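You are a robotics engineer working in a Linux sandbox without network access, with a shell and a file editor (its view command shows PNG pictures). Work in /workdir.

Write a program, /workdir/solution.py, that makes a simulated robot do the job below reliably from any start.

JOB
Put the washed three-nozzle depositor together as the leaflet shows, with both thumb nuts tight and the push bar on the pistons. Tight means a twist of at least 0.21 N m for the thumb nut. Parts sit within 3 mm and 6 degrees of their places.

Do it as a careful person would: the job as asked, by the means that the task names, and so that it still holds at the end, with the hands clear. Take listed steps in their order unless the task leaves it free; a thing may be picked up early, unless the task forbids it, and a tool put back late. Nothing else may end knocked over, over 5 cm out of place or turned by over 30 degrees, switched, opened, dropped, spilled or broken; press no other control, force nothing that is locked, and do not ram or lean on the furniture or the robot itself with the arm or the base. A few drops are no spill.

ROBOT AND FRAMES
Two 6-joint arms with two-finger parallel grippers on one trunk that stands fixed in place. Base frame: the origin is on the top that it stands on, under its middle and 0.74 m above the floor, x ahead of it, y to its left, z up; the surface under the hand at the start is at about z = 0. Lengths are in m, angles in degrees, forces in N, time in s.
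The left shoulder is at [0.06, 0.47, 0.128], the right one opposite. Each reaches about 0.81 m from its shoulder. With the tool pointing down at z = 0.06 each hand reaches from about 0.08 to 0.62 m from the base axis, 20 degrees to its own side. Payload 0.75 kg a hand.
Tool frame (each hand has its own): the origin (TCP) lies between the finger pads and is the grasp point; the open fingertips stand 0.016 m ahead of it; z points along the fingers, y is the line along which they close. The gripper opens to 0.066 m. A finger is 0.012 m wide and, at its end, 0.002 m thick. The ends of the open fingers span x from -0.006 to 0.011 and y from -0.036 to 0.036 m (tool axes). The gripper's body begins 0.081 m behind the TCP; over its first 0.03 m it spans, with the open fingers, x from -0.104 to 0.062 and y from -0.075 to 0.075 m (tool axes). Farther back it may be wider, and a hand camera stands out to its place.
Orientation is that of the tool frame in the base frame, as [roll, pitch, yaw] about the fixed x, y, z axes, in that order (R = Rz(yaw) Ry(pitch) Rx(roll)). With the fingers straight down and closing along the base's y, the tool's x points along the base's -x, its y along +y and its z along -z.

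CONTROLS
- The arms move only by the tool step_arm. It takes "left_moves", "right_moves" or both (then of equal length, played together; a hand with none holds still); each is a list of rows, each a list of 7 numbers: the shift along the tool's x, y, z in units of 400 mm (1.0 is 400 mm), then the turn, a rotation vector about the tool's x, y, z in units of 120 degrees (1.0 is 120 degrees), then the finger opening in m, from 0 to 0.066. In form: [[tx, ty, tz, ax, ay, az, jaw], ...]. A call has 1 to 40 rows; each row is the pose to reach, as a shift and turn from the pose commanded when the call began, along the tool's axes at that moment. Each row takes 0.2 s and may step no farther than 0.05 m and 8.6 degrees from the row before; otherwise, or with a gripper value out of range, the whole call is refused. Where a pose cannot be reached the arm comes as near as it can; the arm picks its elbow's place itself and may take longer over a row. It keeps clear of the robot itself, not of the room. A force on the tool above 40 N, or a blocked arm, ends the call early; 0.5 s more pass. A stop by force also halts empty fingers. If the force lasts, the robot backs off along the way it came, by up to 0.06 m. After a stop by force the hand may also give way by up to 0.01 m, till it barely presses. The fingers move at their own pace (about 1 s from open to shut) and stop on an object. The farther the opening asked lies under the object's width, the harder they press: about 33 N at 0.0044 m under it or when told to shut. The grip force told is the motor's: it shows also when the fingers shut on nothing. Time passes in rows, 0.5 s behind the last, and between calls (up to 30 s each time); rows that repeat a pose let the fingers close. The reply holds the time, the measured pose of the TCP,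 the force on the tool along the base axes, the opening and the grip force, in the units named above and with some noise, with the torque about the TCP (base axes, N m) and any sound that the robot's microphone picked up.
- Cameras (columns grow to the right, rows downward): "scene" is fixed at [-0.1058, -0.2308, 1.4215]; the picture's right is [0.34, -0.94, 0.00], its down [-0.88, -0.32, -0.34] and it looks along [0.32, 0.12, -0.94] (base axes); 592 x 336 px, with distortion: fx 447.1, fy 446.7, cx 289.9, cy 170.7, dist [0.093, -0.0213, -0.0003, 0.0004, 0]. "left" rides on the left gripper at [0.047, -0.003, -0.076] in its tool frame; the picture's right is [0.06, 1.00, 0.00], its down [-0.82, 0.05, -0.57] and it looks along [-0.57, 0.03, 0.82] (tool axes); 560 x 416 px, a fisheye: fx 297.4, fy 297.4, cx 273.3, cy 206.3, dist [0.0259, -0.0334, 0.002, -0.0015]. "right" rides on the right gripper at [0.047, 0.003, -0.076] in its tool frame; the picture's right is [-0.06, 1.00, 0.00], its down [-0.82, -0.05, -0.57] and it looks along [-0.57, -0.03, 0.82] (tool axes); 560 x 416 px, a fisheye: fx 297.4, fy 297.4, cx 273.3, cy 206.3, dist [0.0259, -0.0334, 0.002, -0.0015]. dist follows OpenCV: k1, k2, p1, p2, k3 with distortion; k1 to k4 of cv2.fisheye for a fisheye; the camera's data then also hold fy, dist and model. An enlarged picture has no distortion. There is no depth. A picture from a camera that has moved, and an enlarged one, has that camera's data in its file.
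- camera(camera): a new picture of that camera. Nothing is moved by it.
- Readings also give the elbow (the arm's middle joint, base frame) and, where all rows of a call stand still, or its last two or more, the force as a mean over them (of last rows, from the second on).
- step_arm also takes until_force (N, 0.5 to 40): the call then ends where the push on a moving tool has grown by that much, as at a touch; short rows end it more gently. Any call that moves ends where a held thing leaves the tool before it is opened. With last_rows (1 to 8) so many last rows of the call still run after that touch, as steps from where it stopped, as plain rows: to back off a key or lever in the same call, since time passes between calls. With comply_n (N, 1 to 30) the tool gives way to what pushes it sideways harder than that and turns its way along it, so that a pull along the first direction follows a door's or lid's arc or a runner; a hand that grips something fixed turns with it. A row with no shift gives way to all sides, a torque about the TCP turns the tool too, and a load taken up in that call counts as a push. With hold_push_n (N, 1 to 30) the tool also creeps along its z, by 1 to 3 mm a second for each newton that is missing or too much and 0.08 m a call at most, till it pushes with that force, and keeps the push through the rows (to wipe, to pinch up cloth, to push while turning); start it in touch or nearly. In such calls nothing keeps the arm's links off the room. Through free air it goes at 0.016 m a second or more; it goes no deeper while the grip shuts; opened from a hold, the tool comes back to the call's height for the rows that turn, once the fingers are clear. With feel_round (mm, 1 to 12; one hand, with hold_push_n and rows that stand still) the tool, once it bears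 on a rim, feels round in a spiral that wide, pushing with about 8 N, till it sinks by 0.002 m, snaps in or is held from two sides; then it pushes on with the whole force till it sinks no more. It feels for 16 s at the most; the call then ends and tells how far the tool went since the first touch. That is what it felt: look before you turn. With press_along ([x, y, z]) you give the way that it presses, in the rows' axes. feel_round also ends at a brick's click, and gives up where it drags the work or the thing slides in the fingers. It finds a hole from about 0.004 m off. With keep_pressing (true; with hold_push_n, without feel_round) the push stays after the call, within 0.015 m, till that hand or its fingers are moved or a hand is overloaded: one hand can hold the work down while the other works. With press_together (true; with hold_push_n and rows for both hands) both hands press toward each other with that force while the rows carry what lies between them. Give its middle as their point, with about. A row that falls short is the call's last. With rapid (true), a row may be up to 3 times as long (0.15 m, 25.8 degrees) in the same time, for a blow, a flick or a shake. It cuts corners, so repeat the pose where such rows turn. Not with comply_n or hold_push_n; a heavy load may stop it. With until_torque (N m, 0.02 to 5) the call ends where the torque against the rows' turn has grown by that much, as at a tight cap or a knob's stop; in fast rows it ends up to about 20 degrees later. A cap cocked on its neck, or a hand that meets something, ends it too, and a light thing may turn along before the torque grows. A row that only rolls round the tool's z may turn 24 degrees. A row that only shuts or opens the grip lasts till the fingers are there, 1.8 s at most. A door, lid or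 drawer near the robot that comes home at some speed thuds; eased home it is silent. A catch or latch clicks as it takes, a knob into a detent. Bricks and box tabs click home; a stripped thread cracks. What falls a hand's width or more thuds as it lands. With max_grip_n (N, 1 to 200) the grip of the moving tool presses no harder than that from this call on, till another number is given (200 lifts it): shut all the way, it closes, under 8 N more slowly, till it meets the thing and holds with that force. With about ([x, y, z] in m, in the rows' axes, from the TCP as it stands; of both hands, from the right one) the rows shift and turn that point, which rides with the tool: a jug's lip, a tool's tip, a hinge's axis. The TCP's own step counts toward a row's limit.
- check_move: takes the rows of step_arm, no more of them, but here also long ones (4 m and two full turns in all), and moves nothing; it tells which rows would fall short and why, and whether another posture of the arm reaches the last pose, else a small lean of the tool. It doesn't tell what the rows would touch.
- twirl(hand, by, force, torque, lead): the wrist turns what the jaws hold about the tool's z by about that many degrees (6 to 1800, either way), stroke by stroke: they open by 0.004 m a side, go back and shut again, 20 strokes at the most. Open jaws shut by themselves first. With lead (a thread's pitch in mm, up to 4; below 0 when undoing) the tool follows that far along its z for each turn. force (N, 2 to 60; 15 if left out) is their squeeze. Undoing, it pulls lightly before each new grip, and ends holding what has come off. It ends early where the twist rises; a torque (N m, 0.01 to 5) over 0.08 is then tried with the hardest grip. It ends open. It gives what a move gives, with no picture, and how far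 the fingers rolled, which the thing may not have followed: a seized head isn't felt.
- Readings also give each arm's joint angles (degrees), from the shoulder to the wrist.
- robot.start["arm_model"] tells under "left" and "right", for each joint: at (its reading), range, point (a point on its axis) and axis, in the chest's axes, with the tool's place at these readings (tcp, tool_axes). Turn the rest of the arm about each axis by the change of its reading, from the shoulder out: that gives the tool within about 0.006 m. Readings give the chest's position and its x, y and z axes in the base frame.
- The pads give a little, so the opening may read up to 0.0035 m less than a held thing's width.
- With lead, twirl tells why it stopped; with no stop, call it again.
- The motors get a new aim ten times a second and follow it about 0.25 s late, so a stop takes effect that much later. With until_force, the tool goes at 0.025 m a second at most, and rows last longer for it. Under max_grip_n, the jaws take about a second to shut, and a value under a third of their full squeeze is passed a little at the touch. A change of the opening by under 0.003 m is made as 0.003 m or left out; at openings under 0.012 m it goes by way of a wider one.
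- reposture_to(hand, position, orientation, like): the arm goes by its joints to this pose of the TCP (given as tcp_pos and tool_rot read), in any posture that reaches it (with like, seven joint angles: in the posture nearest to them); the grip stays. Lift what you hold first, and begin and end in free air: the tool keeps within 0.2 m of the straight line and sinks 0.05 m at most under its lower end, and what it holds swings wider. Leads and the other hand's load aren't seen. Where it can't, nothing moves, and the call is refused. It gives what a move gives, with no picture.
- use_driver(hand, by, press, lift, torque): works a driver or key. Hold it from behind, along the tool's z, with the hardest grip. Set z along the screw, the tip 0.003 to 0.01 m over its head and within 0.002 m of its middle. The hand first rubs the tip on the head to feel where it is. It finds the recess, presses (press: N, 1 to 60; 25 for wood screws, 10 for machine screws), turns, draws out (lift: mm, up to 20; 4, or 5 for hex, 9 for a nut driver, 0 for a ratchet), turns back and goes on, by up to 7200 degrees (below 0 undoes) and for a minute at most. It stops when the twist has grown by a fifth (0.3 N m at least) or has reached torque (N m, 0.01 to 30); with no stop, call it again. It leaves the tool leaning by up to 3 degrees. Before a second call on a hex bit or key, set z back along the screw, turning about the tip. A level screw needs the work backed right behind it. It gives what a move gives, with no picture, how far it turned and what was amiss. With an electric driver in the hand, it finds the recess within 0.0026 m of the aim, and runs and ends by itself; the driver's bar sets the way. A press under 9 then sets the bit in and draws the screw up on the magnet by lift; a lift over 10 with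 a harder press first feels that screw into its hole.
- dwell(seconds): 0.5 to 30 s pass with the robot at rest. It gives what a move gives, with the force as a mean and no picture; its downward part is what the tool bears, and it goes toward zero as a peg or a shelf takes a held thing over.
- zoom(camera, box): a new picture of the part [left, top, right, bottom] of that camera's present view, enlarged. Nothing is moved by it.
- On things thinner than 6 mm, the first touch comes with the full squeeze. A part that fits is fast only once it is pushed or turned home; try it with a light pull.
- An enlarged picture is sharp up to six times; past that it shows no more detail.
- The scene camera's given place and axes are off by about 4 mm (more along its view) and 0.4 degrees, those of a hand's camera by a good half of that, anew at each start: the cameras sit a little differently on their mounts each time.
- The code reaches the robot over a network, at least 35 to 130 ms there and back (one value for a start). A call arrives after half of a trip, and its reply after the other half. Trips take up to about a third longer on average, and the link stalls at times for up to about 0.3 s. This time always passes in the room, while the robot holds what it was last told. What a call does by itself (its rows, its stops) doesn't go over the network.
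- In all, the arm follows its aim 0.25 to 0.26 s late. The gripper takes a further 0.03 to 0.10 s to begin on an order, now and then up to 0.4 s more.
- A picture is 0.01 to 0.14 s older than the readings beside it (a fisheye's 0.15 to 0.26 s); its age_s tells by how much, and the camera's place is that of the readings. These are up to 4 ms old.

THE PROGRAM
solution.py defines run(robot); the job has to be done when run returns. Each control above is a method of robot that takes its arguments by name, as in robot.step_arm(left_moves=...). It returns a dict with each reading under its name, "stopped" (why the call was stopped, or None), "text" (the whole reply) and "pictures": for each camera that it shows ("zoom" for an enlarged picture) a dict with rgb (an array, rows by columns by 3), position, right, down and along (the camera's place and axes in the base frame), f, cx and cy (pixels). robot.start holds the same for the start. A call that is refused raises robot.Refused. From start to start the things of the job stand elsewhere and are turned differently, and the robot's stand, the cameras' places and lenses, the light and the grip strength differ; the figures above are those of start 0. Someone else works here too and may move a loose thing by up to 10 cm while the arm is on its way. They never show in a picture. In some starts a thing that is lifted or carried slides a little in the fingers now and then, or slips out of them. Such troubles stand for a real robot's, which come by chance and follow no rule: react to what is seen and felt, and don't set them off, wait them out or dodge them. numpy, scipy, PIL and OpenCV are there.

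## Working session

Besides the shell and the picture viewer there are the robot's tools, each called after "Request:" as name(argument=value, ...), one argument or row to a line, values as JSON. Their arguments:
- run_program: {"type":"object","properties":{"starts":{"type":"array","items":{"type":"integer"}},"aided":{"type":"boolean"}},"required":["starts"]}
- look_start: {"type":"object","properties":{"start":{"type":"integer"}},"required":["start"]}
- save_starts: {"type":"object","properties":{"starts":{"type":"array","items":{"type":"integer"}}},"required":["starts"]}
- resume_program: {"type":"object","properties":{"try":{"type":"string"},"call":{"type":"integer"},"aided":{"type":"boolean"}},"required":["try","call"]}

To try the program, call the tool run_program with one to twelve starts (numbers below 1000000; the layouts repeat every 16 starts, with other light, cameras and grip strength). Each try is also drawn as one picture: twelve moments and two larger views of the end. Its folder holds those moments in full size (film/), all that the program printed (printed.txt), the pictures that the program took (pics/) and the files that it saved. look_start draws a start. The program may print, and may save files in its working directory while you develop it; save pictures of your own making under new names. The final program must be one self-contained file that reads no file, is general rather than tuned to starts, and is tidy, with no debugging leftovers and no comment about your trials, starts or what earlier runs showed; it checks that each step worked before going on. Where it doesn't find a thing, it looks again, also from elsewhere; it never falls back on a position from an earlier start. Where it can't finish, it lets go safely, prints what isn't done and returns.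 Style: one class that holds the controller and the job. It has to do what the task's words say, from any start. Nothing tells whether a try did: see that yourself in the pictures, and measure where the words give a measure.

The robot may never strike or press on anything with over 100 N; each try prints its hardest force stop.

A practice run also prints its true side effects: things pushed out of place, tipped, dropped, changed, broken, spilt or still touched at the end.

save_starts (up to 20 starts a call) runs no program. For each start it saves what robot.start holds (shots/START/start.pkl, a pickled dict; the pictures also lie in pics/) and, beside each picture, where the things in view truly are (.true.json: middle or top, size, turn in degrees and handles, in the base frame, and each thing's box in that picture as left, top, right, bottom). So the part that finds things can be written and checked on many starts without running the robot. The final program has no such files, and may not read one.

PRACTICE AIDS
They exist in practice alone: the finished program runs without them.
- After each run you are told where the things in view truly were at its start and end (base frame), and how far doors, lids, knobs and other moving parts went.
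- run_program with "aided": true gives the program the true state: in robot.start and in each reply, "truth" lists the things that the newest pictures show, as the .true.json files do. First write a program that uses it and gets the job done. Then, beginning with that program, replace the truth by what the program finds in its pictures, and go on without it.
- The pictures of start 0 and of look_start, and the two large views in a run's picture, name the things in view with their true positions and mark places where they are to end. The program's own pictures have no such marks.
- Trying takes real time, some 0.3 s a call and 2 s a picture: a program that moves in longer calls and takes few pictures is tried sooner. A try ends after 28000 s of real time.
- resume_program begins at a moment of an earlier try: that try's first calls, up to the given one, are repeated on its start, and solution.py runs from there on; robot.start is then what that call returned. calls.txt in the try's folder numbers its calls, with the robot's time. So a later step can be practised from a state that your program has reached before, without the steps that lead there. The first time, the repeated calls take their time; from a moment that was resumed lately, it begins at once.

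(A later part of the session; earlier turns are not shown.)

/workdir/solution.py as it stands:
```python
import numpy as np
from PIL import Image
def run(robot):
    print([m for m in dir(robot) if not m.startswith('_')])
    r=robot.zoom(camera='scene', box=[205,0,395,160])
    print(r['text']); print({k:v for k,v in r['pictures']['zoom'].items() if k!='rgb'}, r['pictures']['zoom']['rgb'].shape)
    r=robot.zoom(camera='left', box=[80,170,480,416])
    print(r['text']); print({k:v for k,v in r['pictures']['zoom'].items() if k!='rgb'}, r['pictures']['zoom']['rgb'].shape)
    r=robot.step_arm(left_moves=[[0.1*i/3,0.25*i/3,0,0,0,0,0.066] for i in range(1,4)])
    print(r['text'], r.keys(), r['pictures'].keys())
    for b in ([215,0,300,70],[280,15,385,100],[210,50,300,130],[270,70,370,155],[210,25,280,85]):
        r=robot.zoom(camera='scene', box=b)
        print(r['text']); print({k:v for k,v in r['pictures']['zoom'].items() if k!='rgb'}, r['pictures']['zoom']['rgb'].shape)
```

```bash
cd /workdir; ls -R runs/002_start2; cat runs/002_start2/calls.txt; head -c 2500 runs/002_start2/printed.txt; python3 -c "
from PIL import Image
import numpy as np,glob
fs=sorted(glob.glob('runs/002_start2/pics/*zoom*.png'))
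print(fs)
ims=[Image.open(f).convert('RGB').resize((888,503),Image.LANCZOS) for f in fs if 1]
W=Image.new('RGB',(888*2,503*4))
for i,im in enumerate(ims): W.paste(im,((i%2)*888,(i//2)*503))
W.save('pics/leaf.png')
"
```

```text
runs/002_start2:
calls.txt
film
film.png
pics
printed.txt
solution.py

runs/002_start2/film:
00_0s.png
01_0s.png
02_0s.png
03_0s.png
04_0s.png
05_0s.png
06_2s.png
07_2s.png
08_2s.png
09_2s.png
10_2s.png
11_2s.png

runs/002_start2/pics:
000_left.json
000_left.png
000_right.json
000_right.png
000_scene.json
000_scene.png
001_zoom.json
001_zoom.png
002_zoom.json
002_zoom.png
004_zoom.json
004_zoom.png
005_zoom.json
005_zoom.png
006_zoom.json
006_zoom.png
007_zoom.json
007_zoom.png
008_zoom.json
008_zoom.png
1 0.1 s zoom
2 0.1 s zoom
3 1.3 s step_arm
4 1.4 s zoom
5 1.4 s zoom
6 1.5 s zoom
7 1.6 s zoom
8 1.7 s zoom
['Refused', 'start']
2.12 times; it has an f, cx and cy of its own
{'position': array([-0.0113, -0.27  ,  1.1069]), 'right': array([ 0.4511, -0.8925,  0.    ]), 'down': array([-0.8194, -0.4141, -0.3963]), 'along': array([ 0.3537,  0.1788, -0.9181]), 'f': 947.3, 'cx': 274.7, 'cy': 357.1, 'age_s': 0.12} (335, 592, 3)
0.91 times; it has an f, cx and cy of its own
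{'position': array([0.2412, 0.0317, 0.3184]), 'right': array([-0.057 ,  0.9983,  0.0107]), 'down': array([0.8203, 0.0407, 0.5705]), 'along': array([ 0.5691,  0.0413, -0.8212]), 'f': 271.8, 'cx': 264.7, 'cy': 150.0, 'age_s': 0.227} (560, 560, 3)
clock: 1.3
left_tcp_pos: [0.2487, 0.1324, 0.2395]
left_tool_rot: [178.7, -0.7, 179.9]
left_force: [6.9, -13.8, 6.7]
left_ft_torque: [0.26, 0.07, 0.03]
left_width: 0.066
left_grip_force: 0.0
left_joint angles: [60.8, 6.4, 0.0, 79.9, 0.1, 95.2, 60.6]
left_elbow: [0.105, 0.3891, 0.42]
right_tcp_pos: [0.3381, -0.2464, 0.2433]
right_tool_rot: [-179.4, -0.6, 180.0]
right_force: [-1.2, -1.7, -1.1]
right_ft_torque: [0.14, -0.02, 0.05]
right_width: 0.066
right_grip_force: 0.1
right_joint angles: [38.8, 0.1, 0.0, 87.0, -0.1, 93.7, 38.7]
right_elbow: [0.1069, -0.432, 0.4281]
left joints allow a turn about the tool's z of: [230.0, -110.0]
chest position: [0.0, 0.0001, 0.128]
chest axes: [[1.0, 0.0, 0.0], [0.0, 1.0, 0.0], [0.0, 0.0, 1.0]] dict_keys(['stopped', 'text', 'clock', 'left_tcp_pos', 'left_tool_rot', 'left_force', 'left_ft_torque', 'left_width', 'left_grip_force', 'left_joint angles', 'left_elbow', 'right_tcp_pos', 'right_tool_rot', 'right_force', 'right_ft_torque', 'right_width', 'right_grip_force', 'right_joint angles', 'right_elbow', "left joints allow a turn about the tool's z of", 'chest position', 'chest axes', 'truth', 'pictures']) dict_keys([])
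4.88 times; it has an f, cx and cy of its own
{'position': array([-0.0113, -0.27  ,  1.1069]), 'right': array([ 0.4511, -0.8925,  0.    ]), 'down': array([-0.8194, -0.4141, -0.3963]), 'along': array([ 0.3537,  0.1788, -0.9181]), 'f': 2183.6, 'cx': 453.1, 'cy': 823.3, 'age_s': 0.121} (335, 592, 3)
3.99 times; it has an f, cx and cy of its own
{'position': array([-0.0113, -0.27  ,  1.1069]), 'right': array([ 0.4511, -0.8925,  0.    ]), 'down': array([-0.8194, -0.4141, -0.3963]), 'along': array([ 0.3537,  0.1788, -0.9181]), 'f': 1785.1, 'cx': 127.0, 'cy': 615.2, 'age_s': 0.124} (335, 592, 3)
4.21 times; it has an f, cx and cy of its own
{'position': array([-0.0113, -0.27  ,  1.1069]), 'right': array([ 0.4511, -0.8925, ['runs/002_start2/pics/001_zoom.png', 'runs/002_start2/pics/002_zoom.png', 'runs/002_start2/pics/004_zoom.png', 'runs/002_start2/pics/005_zoom.png', 'runs/002_start2/pics/006_zoom.png', 'runs/002_start2/pics/007_zoom.png', 'runs/002_start2/pics/008_zoom.png']
```

View /workdir/pics/leaf.png

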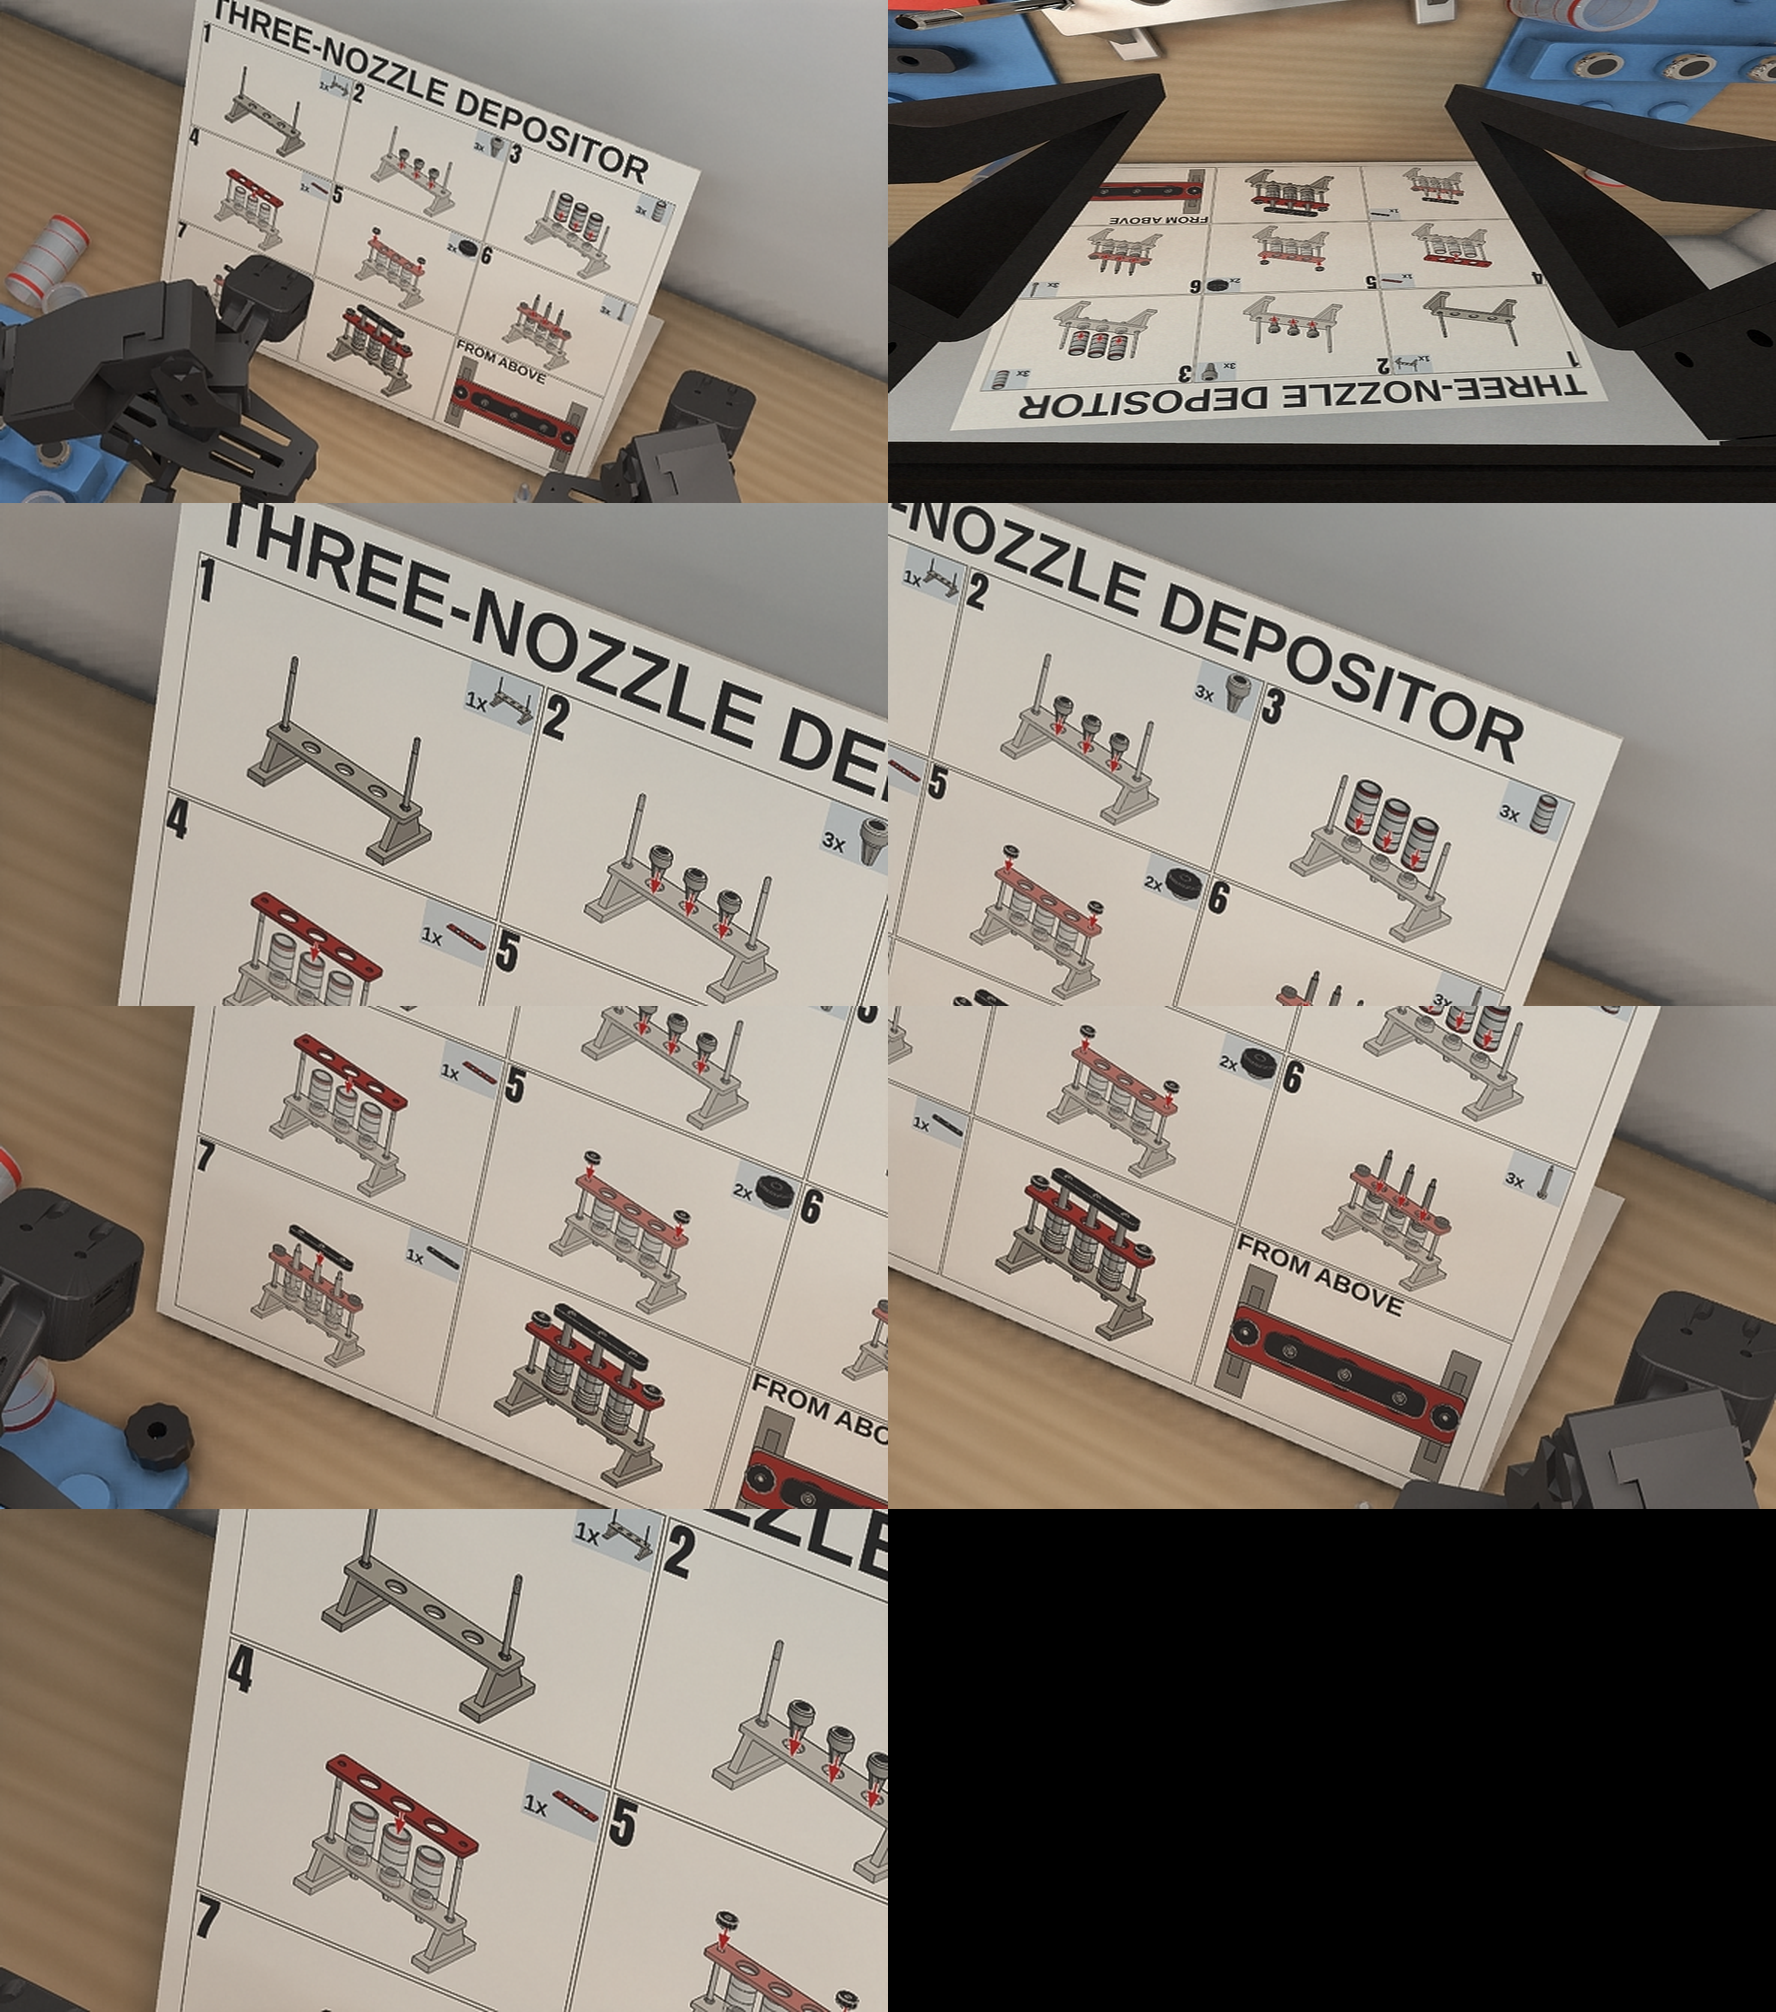

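View /workdir/runs/002_start2/film.png

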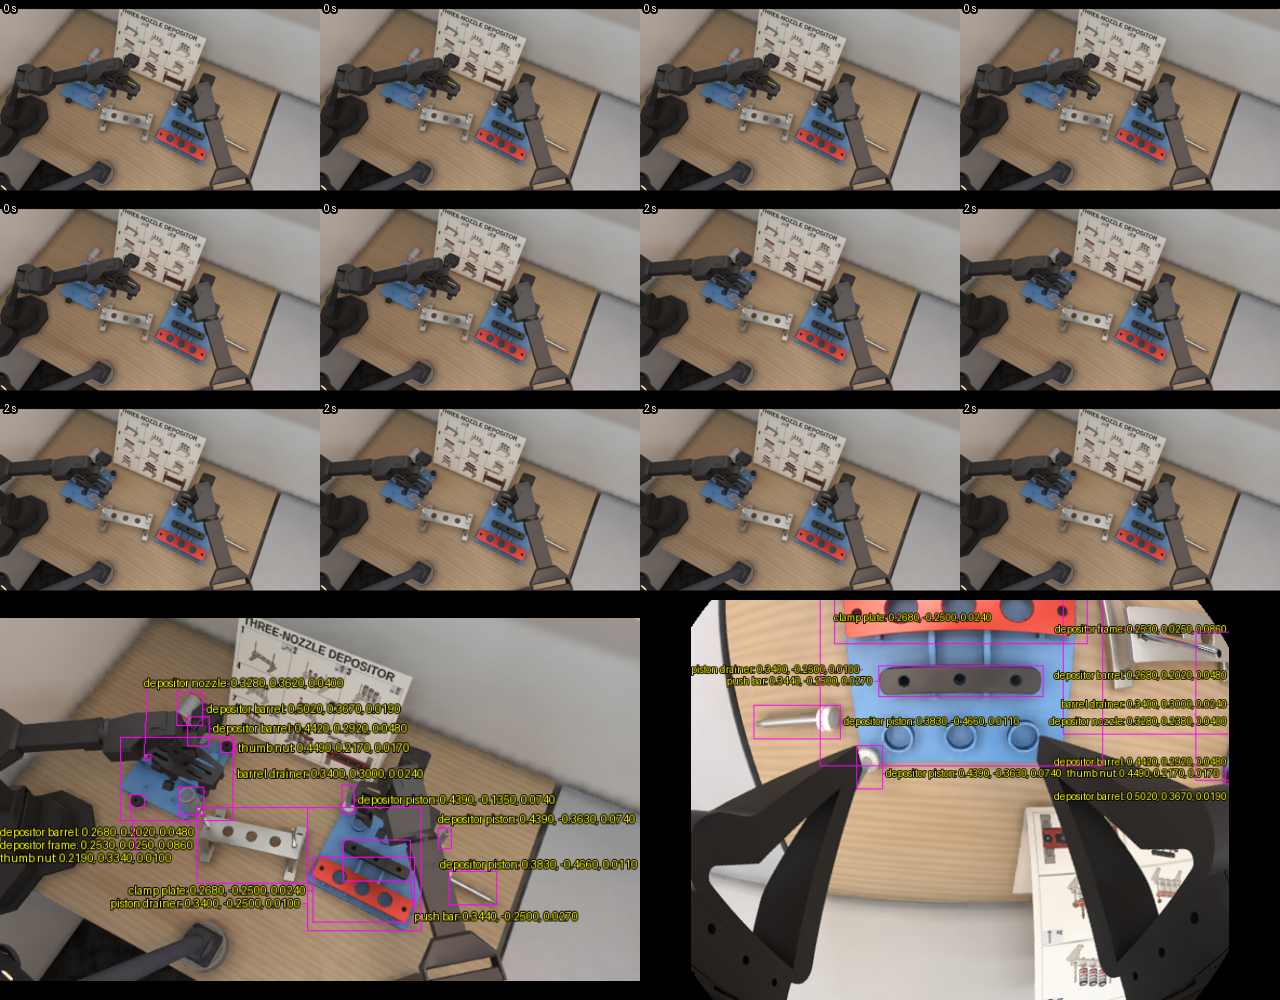

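Request:
look_start(
  start=13,
)

```text
clock: 0.0
left_tcp_pos: [0.3306, 0.1282, 0.2429]
left_tool_rot: [179.4, -0.4, -180.0]
left_force: [-0.6, -0.2, -0.6]
left_ft_torque: [0.01, -0.01, 0.0]
left_width: 0.066
left_grip_force: 0.1
left_joint angles: [51.6, 16.4, 0.0, 65.2, 0.0, 99.1, 51.5]
left_elbow: [0.1479, 0.359, 0.3989]
right_tcp_pos: [0.3058, -0.1796, 0.2432]
right_tool_rot: [-179.4, -0.4, -179.9]
right_force: [-0.9, 0.2, 0.4]
right_ft_torque: [0.02, 0.0, -0.04]
right_width: 0.066
right_grip_force: 0.0
right_joint angles: [49.8, 4.7, 0.0, 81.3, 0.0, 94.7, 49.7]
right_elbow: [0.1141, -0.4059, 0.4219]
chest position: [0.0002, 0.0001, 0.1279]
chest axes: [[1.0, 0.0004, 0.0], [-0.0004, 1.0, 0.0], [0.0, 0.0, 1.0]]
head pan, tilt: [14.0, 59.5]
pictures: runs/003_start13/pics/000_scene.png, runs/003_start13/pics/000_right.png, runs/003_start13/pics/000_left.png
```

View /workdir/runs/003_start13/pics/000_scene.png

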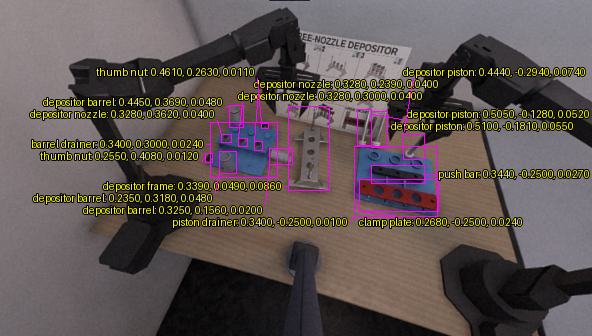

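```bash
cd /workdir; python3 -c "
import pickle, numpy as np, cv2
from PIL import Image
for s in range(16):
    d=pickle.load(open(f'shots/{s}/start.pkl','rb'))
    p=d['pictures']
    print(s,[k for k in d if 'head' in k], p['scene']['f'], p['scene'].get('model'), p['left']['f'],p['left']['cx'],p['left']['cy'],p['left']['dist'],p['right']['f'], list(p))
"; which gcc g++ cc clang; python3 -m pip list 2>/dev/null
```

```text
0 [] 447.1 radial 297.4 273.3 206.3 [ 0.0259 -0.0334  0.002  -0.0015] 297.4 ['scene', 'right', 'left']
1 [] 447.1 radial 297.4 273.3 206.3 [ 0.0259 -0.0334  0.002  -0.0015] 297.4 ['scene', 'right', 'left']
2 [] 447.1 radial 297.4 273.3 206.3 [ 0.0259 -0.0334  0.002  -0.0015] 297.4 ['scene', 'right', 'left']
3 ['head pan, tilt'] 195.0 radial 297.4 273.3 206.3 [ 0.0259 -0.0334  0.002  -0.0015] 297.4 ['scene', 'right', 'left']
4 [] 414.1 radial 297.4 273.3 206.3 [ 0.0259 -0.0334  0.002  -0.0015] 297.4 ['scene', 'right', 'left']
5 [] 447.1 radial 297.4 273.3 206.3 [ 0.0259 -0.0334  0.002  -0.0015] 297.4 ['scene', 'right', 'left']
6 [] 447.1 radial 297.4 273.3 206.3 [ 0.0259 -0.0334  0.002  -0.0015] 297.4 ['scene', 'right', 'left']
7 [] 413.2 radial 297.4 273.3 206.3 [ 0.0259 -0.0334  0.002  -0.0015] 297.4 ['scene', 'right', 'left']
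8 ['head pan, tilt'] 268.3 radial 297.4 273.3 206.3 [ 0.0259 -0.0334  0.002  -0.0015] 297.4 ['scene', 'right', 'left']
9 [] 305.2 radial 297.4 273.3 206.3 [ 0.0259 -0.0334  0.002  -0.0015] 297.4 ['scene', 'right', 'left']
10 [] 447.1 radial 297.4 273.3 206.3 [ 0.0259 -0.0334  0.002  -0.0015] 297.4 ['scene', 'right', 'left']
11 [] 447.1 radial 297.4 273.3 206.3 [ 0.0259 -0.0334  0.002  -0.0015] 297.4 ['scene', 'right', 'left']
12 [] 447.1 radial 297.4 273.3 206.3 [ 0.0259 -0.0334  0.002  -0.0015] 297.4 ['scene', 'right', 'left']
13 ['head pan, tilt'] 206.8 radial 297.4 273.3 206.3 [ 0.0259 -0.0334  0.002  -0.0015] 297.4 ['scene', 'right', 'left']
14 [] 447.1 radial 297.4 273.3 206.3 [ 0.0259 -0.0334  0.002  -0.0015] 297.4 ['scene', 'right', 'left']
15 [] 447.1 radial 297.4 273.3 206.3 [ 0.0259 -0.0334  0.002  -0.0015] 297.4 ['scene', 'right', 'left']which: no gcc in (/usr/local/sbin:/usr/local/bin:/usr/sbin:/usr/bin:/sbin:/bin)
which: no g++ in (/usr/local/sbin:/usr/local/bin:/usr/sbin:/usr/bin:/sbin:/bin)
which: no cc in (/usr/local/sbin:/usr/local/bin:/usr/sbin:/usr/bin:/sbin:/bin)
which: no clang in (/usr/local/sbin:/usr/local/bin:/usr/sbin:/usr/bin:/sbin:/bin)
```

```bash
mkdir -p /workdir/dev; cd /workdir; cat > dev/base.py <<'E'
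import numpy as np, pickle, time, os
from scipy.spatial.transform import Rotation as Rot
def rpy(r): return Rot.from_euler('xyz', r, degrees=True).as_matrix()
def rv(v): return Rot.from_rotvec(v).as_matrix()
def logR(R): return Rot.from_matrix(R).as_rotvec()
def tool(yaw=0, pitch=0, roll=0):
    """fingers down; camera side towards -x at yaw 0; pitch>0 points the fingers forward"""
    return rpy([0,0,yaw]) @ rpy([roll,-pitch,0]) @ np.diag([-1.,1,-1])
class Dev:
    def __init__(s, robot):
        s.r=robot; s.last=robot.start; s.jaw={'left':0.066,'right':0.066}; s.log=[]
    def pose(s,h): return np.array(s.last[h+'_tcp_pos']), rpy(s.last[h+'_tool_rot'])
    def rows(s,h,p,R,jaw=None,step=0.04,astep=8):
        p0,R0=s.pose(h)
        if p is None: p=p0
        if R is None: R=R0
        d=R0.T@(np.array(p)-p0); w=logR(R0.T@R)
        n=int(max(1,np.ceil(np.linalg.norm(d)/step),np.ceil(np.degrees(np.linalg.norm(w))/astep)))
        if jaw is not None: s.jaw[h]=jaw
        return [[*map(float,d*i/n/0.4),*map(float,np.degrees(w)*i/n/120),s.jaw[h]] for i in range(1,n+1)]
    def move(s,h,p,R=None,jaw=None,step=0.04,astep=8,**k):
        s.last=s.r.step_arm(**{h+'_moves':s.rows(h,p,R,jaw,step,astep)},**k)
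        if s.last['stopped']: print('STOP',s.last['stopped'])
        return s.last
    def pic(s,c,box=None,tag=''):
        r=s.r.camera(camera=c) if box is None else s.r.zoom(camera=c,box=[int(b) for b in box])
        p=dict(r['pictures'][c if box is None else 'zoom']); p['cam']=c; p['tag']=tag; p['truth']=r.get('truth'); p['read']={k:v for k,v in s.last.items() if k not in('pictures','text','truth')}
        s.log.append(p); return p
    def zoom_at(s,c,base,P,half,tag=''):
        u=proj(base,np.array([P]))[0]
        H,W=base['rgb'].shape[:2]
        hh=half*H/W
        u=np.clip(u,[half,hh],[W-half,H-hh])
        return s.pic(c,[u[0]-half,u[1]-hh,u[0]+half,u[1]+hh],tag)
    def save(s): pickle.dump(s.log,open('log.pkl','wb'))
def proj(c,P):
    X=(P-c['position'])@np.array([c['right'],c['down'],c['along']]).T
    m=c.get('model')
    if m=='fisheye':
        r=np.hypot(X[:,0],X[:,1]); t=np.arctan2(r,X[:,2]); k=c['dist']
        td=t*(1+k[0]*t**2+k[1]*t**4+k[2]*t**6+k[3]*t**8); x=X[:,:2]*(td/np.maximum(r,1e-9))[:,None]
    else:
        x=X[:,:2]/X[:,2:]
        if m=='radial':
            k=c['dist']; r2=(x**2).sum(1,keepdims=True); x=x*(1+k[0]*r2+k[1]*r2**2)
    return x*[c['f'],c.get('fy',c['f'])]+[c['cx'],c['cy']]
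E
cat > dev/e1.py <<'E'
def run(robot):
    print(os.getcwd(), os.path.exists('/workdir/dev/base.py'), os.cpu_count())
    d=Dev(robot); t0=time.time()
    def look(h,p,R,targets,tag):
        d.move(h,p,R); d.move(h,p,R)
        print(tag,d.last[h+'_tcp_pos'],d.last[h+'_tool_rot'],d.last[h+'_joint angles'],round(time.time()-t0,1))
        b=d.pic(h,tag=tag)
        for P,half in targets: d.zoom_at(h,b,P,half,tag)
    d.move('right',[0.25,-0.3,0.3],tool(0))
    look('left',[0.33,0.04,0.24],tool(0),[([0.28,0.025,0.06],200)],'frame')
    look('left',[0.22,0.04,0.22],tool(0,20),[([0.253,0.025,0.06],200)],'frame2')
    look('left',[0.38,0.3,0.16],tool(0),[([0.328,0.3,0.06],60),([0.442,0.292,0.048],80),([0.449,0.217,0.017],50),([0.502,0.367,0.019],70)],'left')
    look('left',[0.27,0.3,0.14],tool(0,20),[([0.328,0.3,0.06],60),([0.268,0.202,0.048],90),([0.219,0.334,0.01],60)],'left2')
    look('right',[0.37,-0.25,0.16],tool(0),[([0.344,-0.25,0.027],140),([0.439,-0.135,0.074],120)],'right')
    look('right',[0.28,-0.25,0.16],tool(0),[([0.268,-0.25,0.024],200)],'right2')
    look('right',[0.36,-0.46,0.12],tool(0),[([0.383,-0.466,0.011],140)],'right3')
    d.save()
E
cat dev/base.py dev/e1.py > solution.py
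```

```text
(no output)
```

Request:
run_program(
  starts=[2],
  aided=true,
)

```text
start 2: the program ran to its end; ended at 18 s after 35 calls; force stops 0; side effects: none; picture: runs/004_start2/film.png
truly, at the start (base frame, m): depositor frame middle [0.253, 0.025, 0.086], turned -76.0 degrees; depositor nozzle middle [0.328, 0.362, 0.04], turned -90.0 degrees; depositor barrel middle [0.502, 0.367, 0.019], turned -91.0 degrees; depositor piston middle [0.439, -0.135, 0.074], turned -77.0 degrees; depositor nozzle middle [0.328, 0.3, 0.04], turned -90.0 degrees; depositor barrel middle [0.442, 0.292, 0.048], turned 24.0 degrees; depositor piston middle [0.383, -0.466, 0.011], turned -8.0 degrees; depositor nozzle middle [0.328, 0.238, 0.04], turned -90.0 degrees; depositor barrel middle [0.268, 0.202, 0.048], turned 59.0 degrees; depositor piston middle [0.439, -0.363, 0.074], turned -164.0 degrees; clamp plate middle [0.268, -0.25, 0.024], turned -90.0 degrees; push bar middle [0.344, -0.25, 0.027], turned -90.0 degrees; thumb nut middle [0.219, 0.334, 0.01], turned 109.0 degrees; thumb nut middle [0.449, 0.217, 0.017], turned -92.0 degrees; piston drainer middle [0.34, -0.25, 0.01], turned -90.0 degrees; depositor leaflet middle [0.611, 0.051, 0.133], turned -89.0 degrees
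truly, at the end (base frame, m): depositor frame middle [0.253, 0.025, 0.086], turned -76.0 degrees; depositor nozzle middle [0.328, 0.362, 0.04], turned -90.0 degrees; depositor barrel middle [0.502, 0.367, 0.019], turned -91.0 degrees; depositor piston middle [0.439, -0.135, 0.074], turned -77.0 degrees; depositor nozzle middle [0.328, 0.3, 0.04], turned -90.0 degrees; depositor barrel middle [0.442, 0.292, 0.048], turned 24.0 degrees; depositor piston middle [0.383, -0.466, 0.011], turned -8.0 degrees; depositor nozzle middle [0.328, 0.238, 0.04], turned -90.0 degrees; depositor barrel middle [0.268, 0.202, 0.048], turned 59.0 degrees; depositor piston middle [0.439, -0.363, 0.074], turned -164.0 degrees; clamp plate middle [0.268, -0.25, 0.024], turned -90.0 degrees; push bar middle [0.344, -0.25, 0.027], turned -90.0 degrees; thumb nut middle [0.219, 0.334, 0.01], turned 109.0 degrees; thumb nut middle [0.449, 0.217, 0.017], turned -92.0 degrees; barrel drainer middle [0.34, 0.3, 0.024], turned -90.0 degrees; piston drainer middle [0.34, -0.25, 0.01], turned -90.0 degrees
/workdir/runs/004_start2 True 2
frame [0.3293, 0.0399, 0.2407] [-179.9, 0.0, -179.9] [57.9, 36.6, 0.0, 32.3, 0.1, 110.9, 58.0] 2.1
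frame2 [0.2196, 0.0404, 0.2175] [179.7, 20.3, 179.8] [78.1, 16.0, 0.0, 73.1, -19.9, 87.0, 78.3] 4.6
left [0.3797, 0.3026, 0.1569] [-179.9, -0.4, 179.7] [27.5, 2.1, 0.0, 101.2, 0.3, 77.1, 27.1] 7.8
left2 [0.2687, 0.3004, 0.1391] [180.0, 20.4, 179.9] [50.7, -23.1, 0.0, 132.8, -18.5, 58.5, 58.6] 11.9
right [0.3704, -0.2504, 0.1587] [-179.9, 0.0, 180.0] [35.3, 5.4, 0.0, 96.7, 0.0, 78.1, 35.3] 15.8
right2 [0.2807, -0.2495, 0.1596] [179.9, 0.0, -180.0] [44.9, -7.4, 0.0, 111.6, 0.2, 75.7, 44.8] 18.7
right3 [0.3596, -0.4615, 0.1193] [179.5, -0.1, 179.7] [1.2, -7.0, 0.0, 119.3, 0.5, 67.8, 1.3] 21.9
```

```bash
cd /workdir; cat > dev/sheet.py <<'E'
import sys,pickle,numpy as np,cv2
from PIL import Image
def sheet(ims,path,cols=3,size=None,labels=None):
    if size: ims=[cv2.resize(im,(size,int(size*im.shape[0]/im.shape[1])),interpolation=cv2.INTER_AREA if size<im.shape[1] else cv2.INTER_CUBIC) for im in ims]
    h=max(i.shape[0] for i in ims); w=max(i.shape[1] for i in ims)
    rows=-(-len(ims)//cols); W=np.zeros((rows*h,cols*w,3),np.uint8)
    for i,im in enumerate(ims):
        y,x=(i//cols)*h,(i%cols)*w
        W[y:y+im.shape[0],x:x+im.shape[1]]=im if im.ndim==3 else im[...,None]
        cv2.putText(W,str(labels[i] if labels else i),(x+4,y+18),0,0.6,(255,255,0),2)
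    Image.fromarray(W).save(path)
if __name__=='__main__':
    L=pickle.load(open(sys.argv[1]+'/log.pkl','rb'))
    idx=eval(sys.argv[2]) if len(sys.argv)>2 else range(len(L))
    cols=int(sys.argv[3]) if len(sys.argv)>3 else 3
    size=int(sys.argv[4]) if len(sys.argv)>4 else None
    sheet([L[i]['rgb'] for i in idx],'/workdir/pics/s.png',cols,size,[f"{i} {L[i].get('tag','')}" for i in idx])
E
python3 dev/sheet.py runs/004_start2 "range(9)"; cp pics/s.png pics/s1.png; python3 dev/sheet.py runs/004_start2 "range(9,20)"
```

```text
(no output)
```

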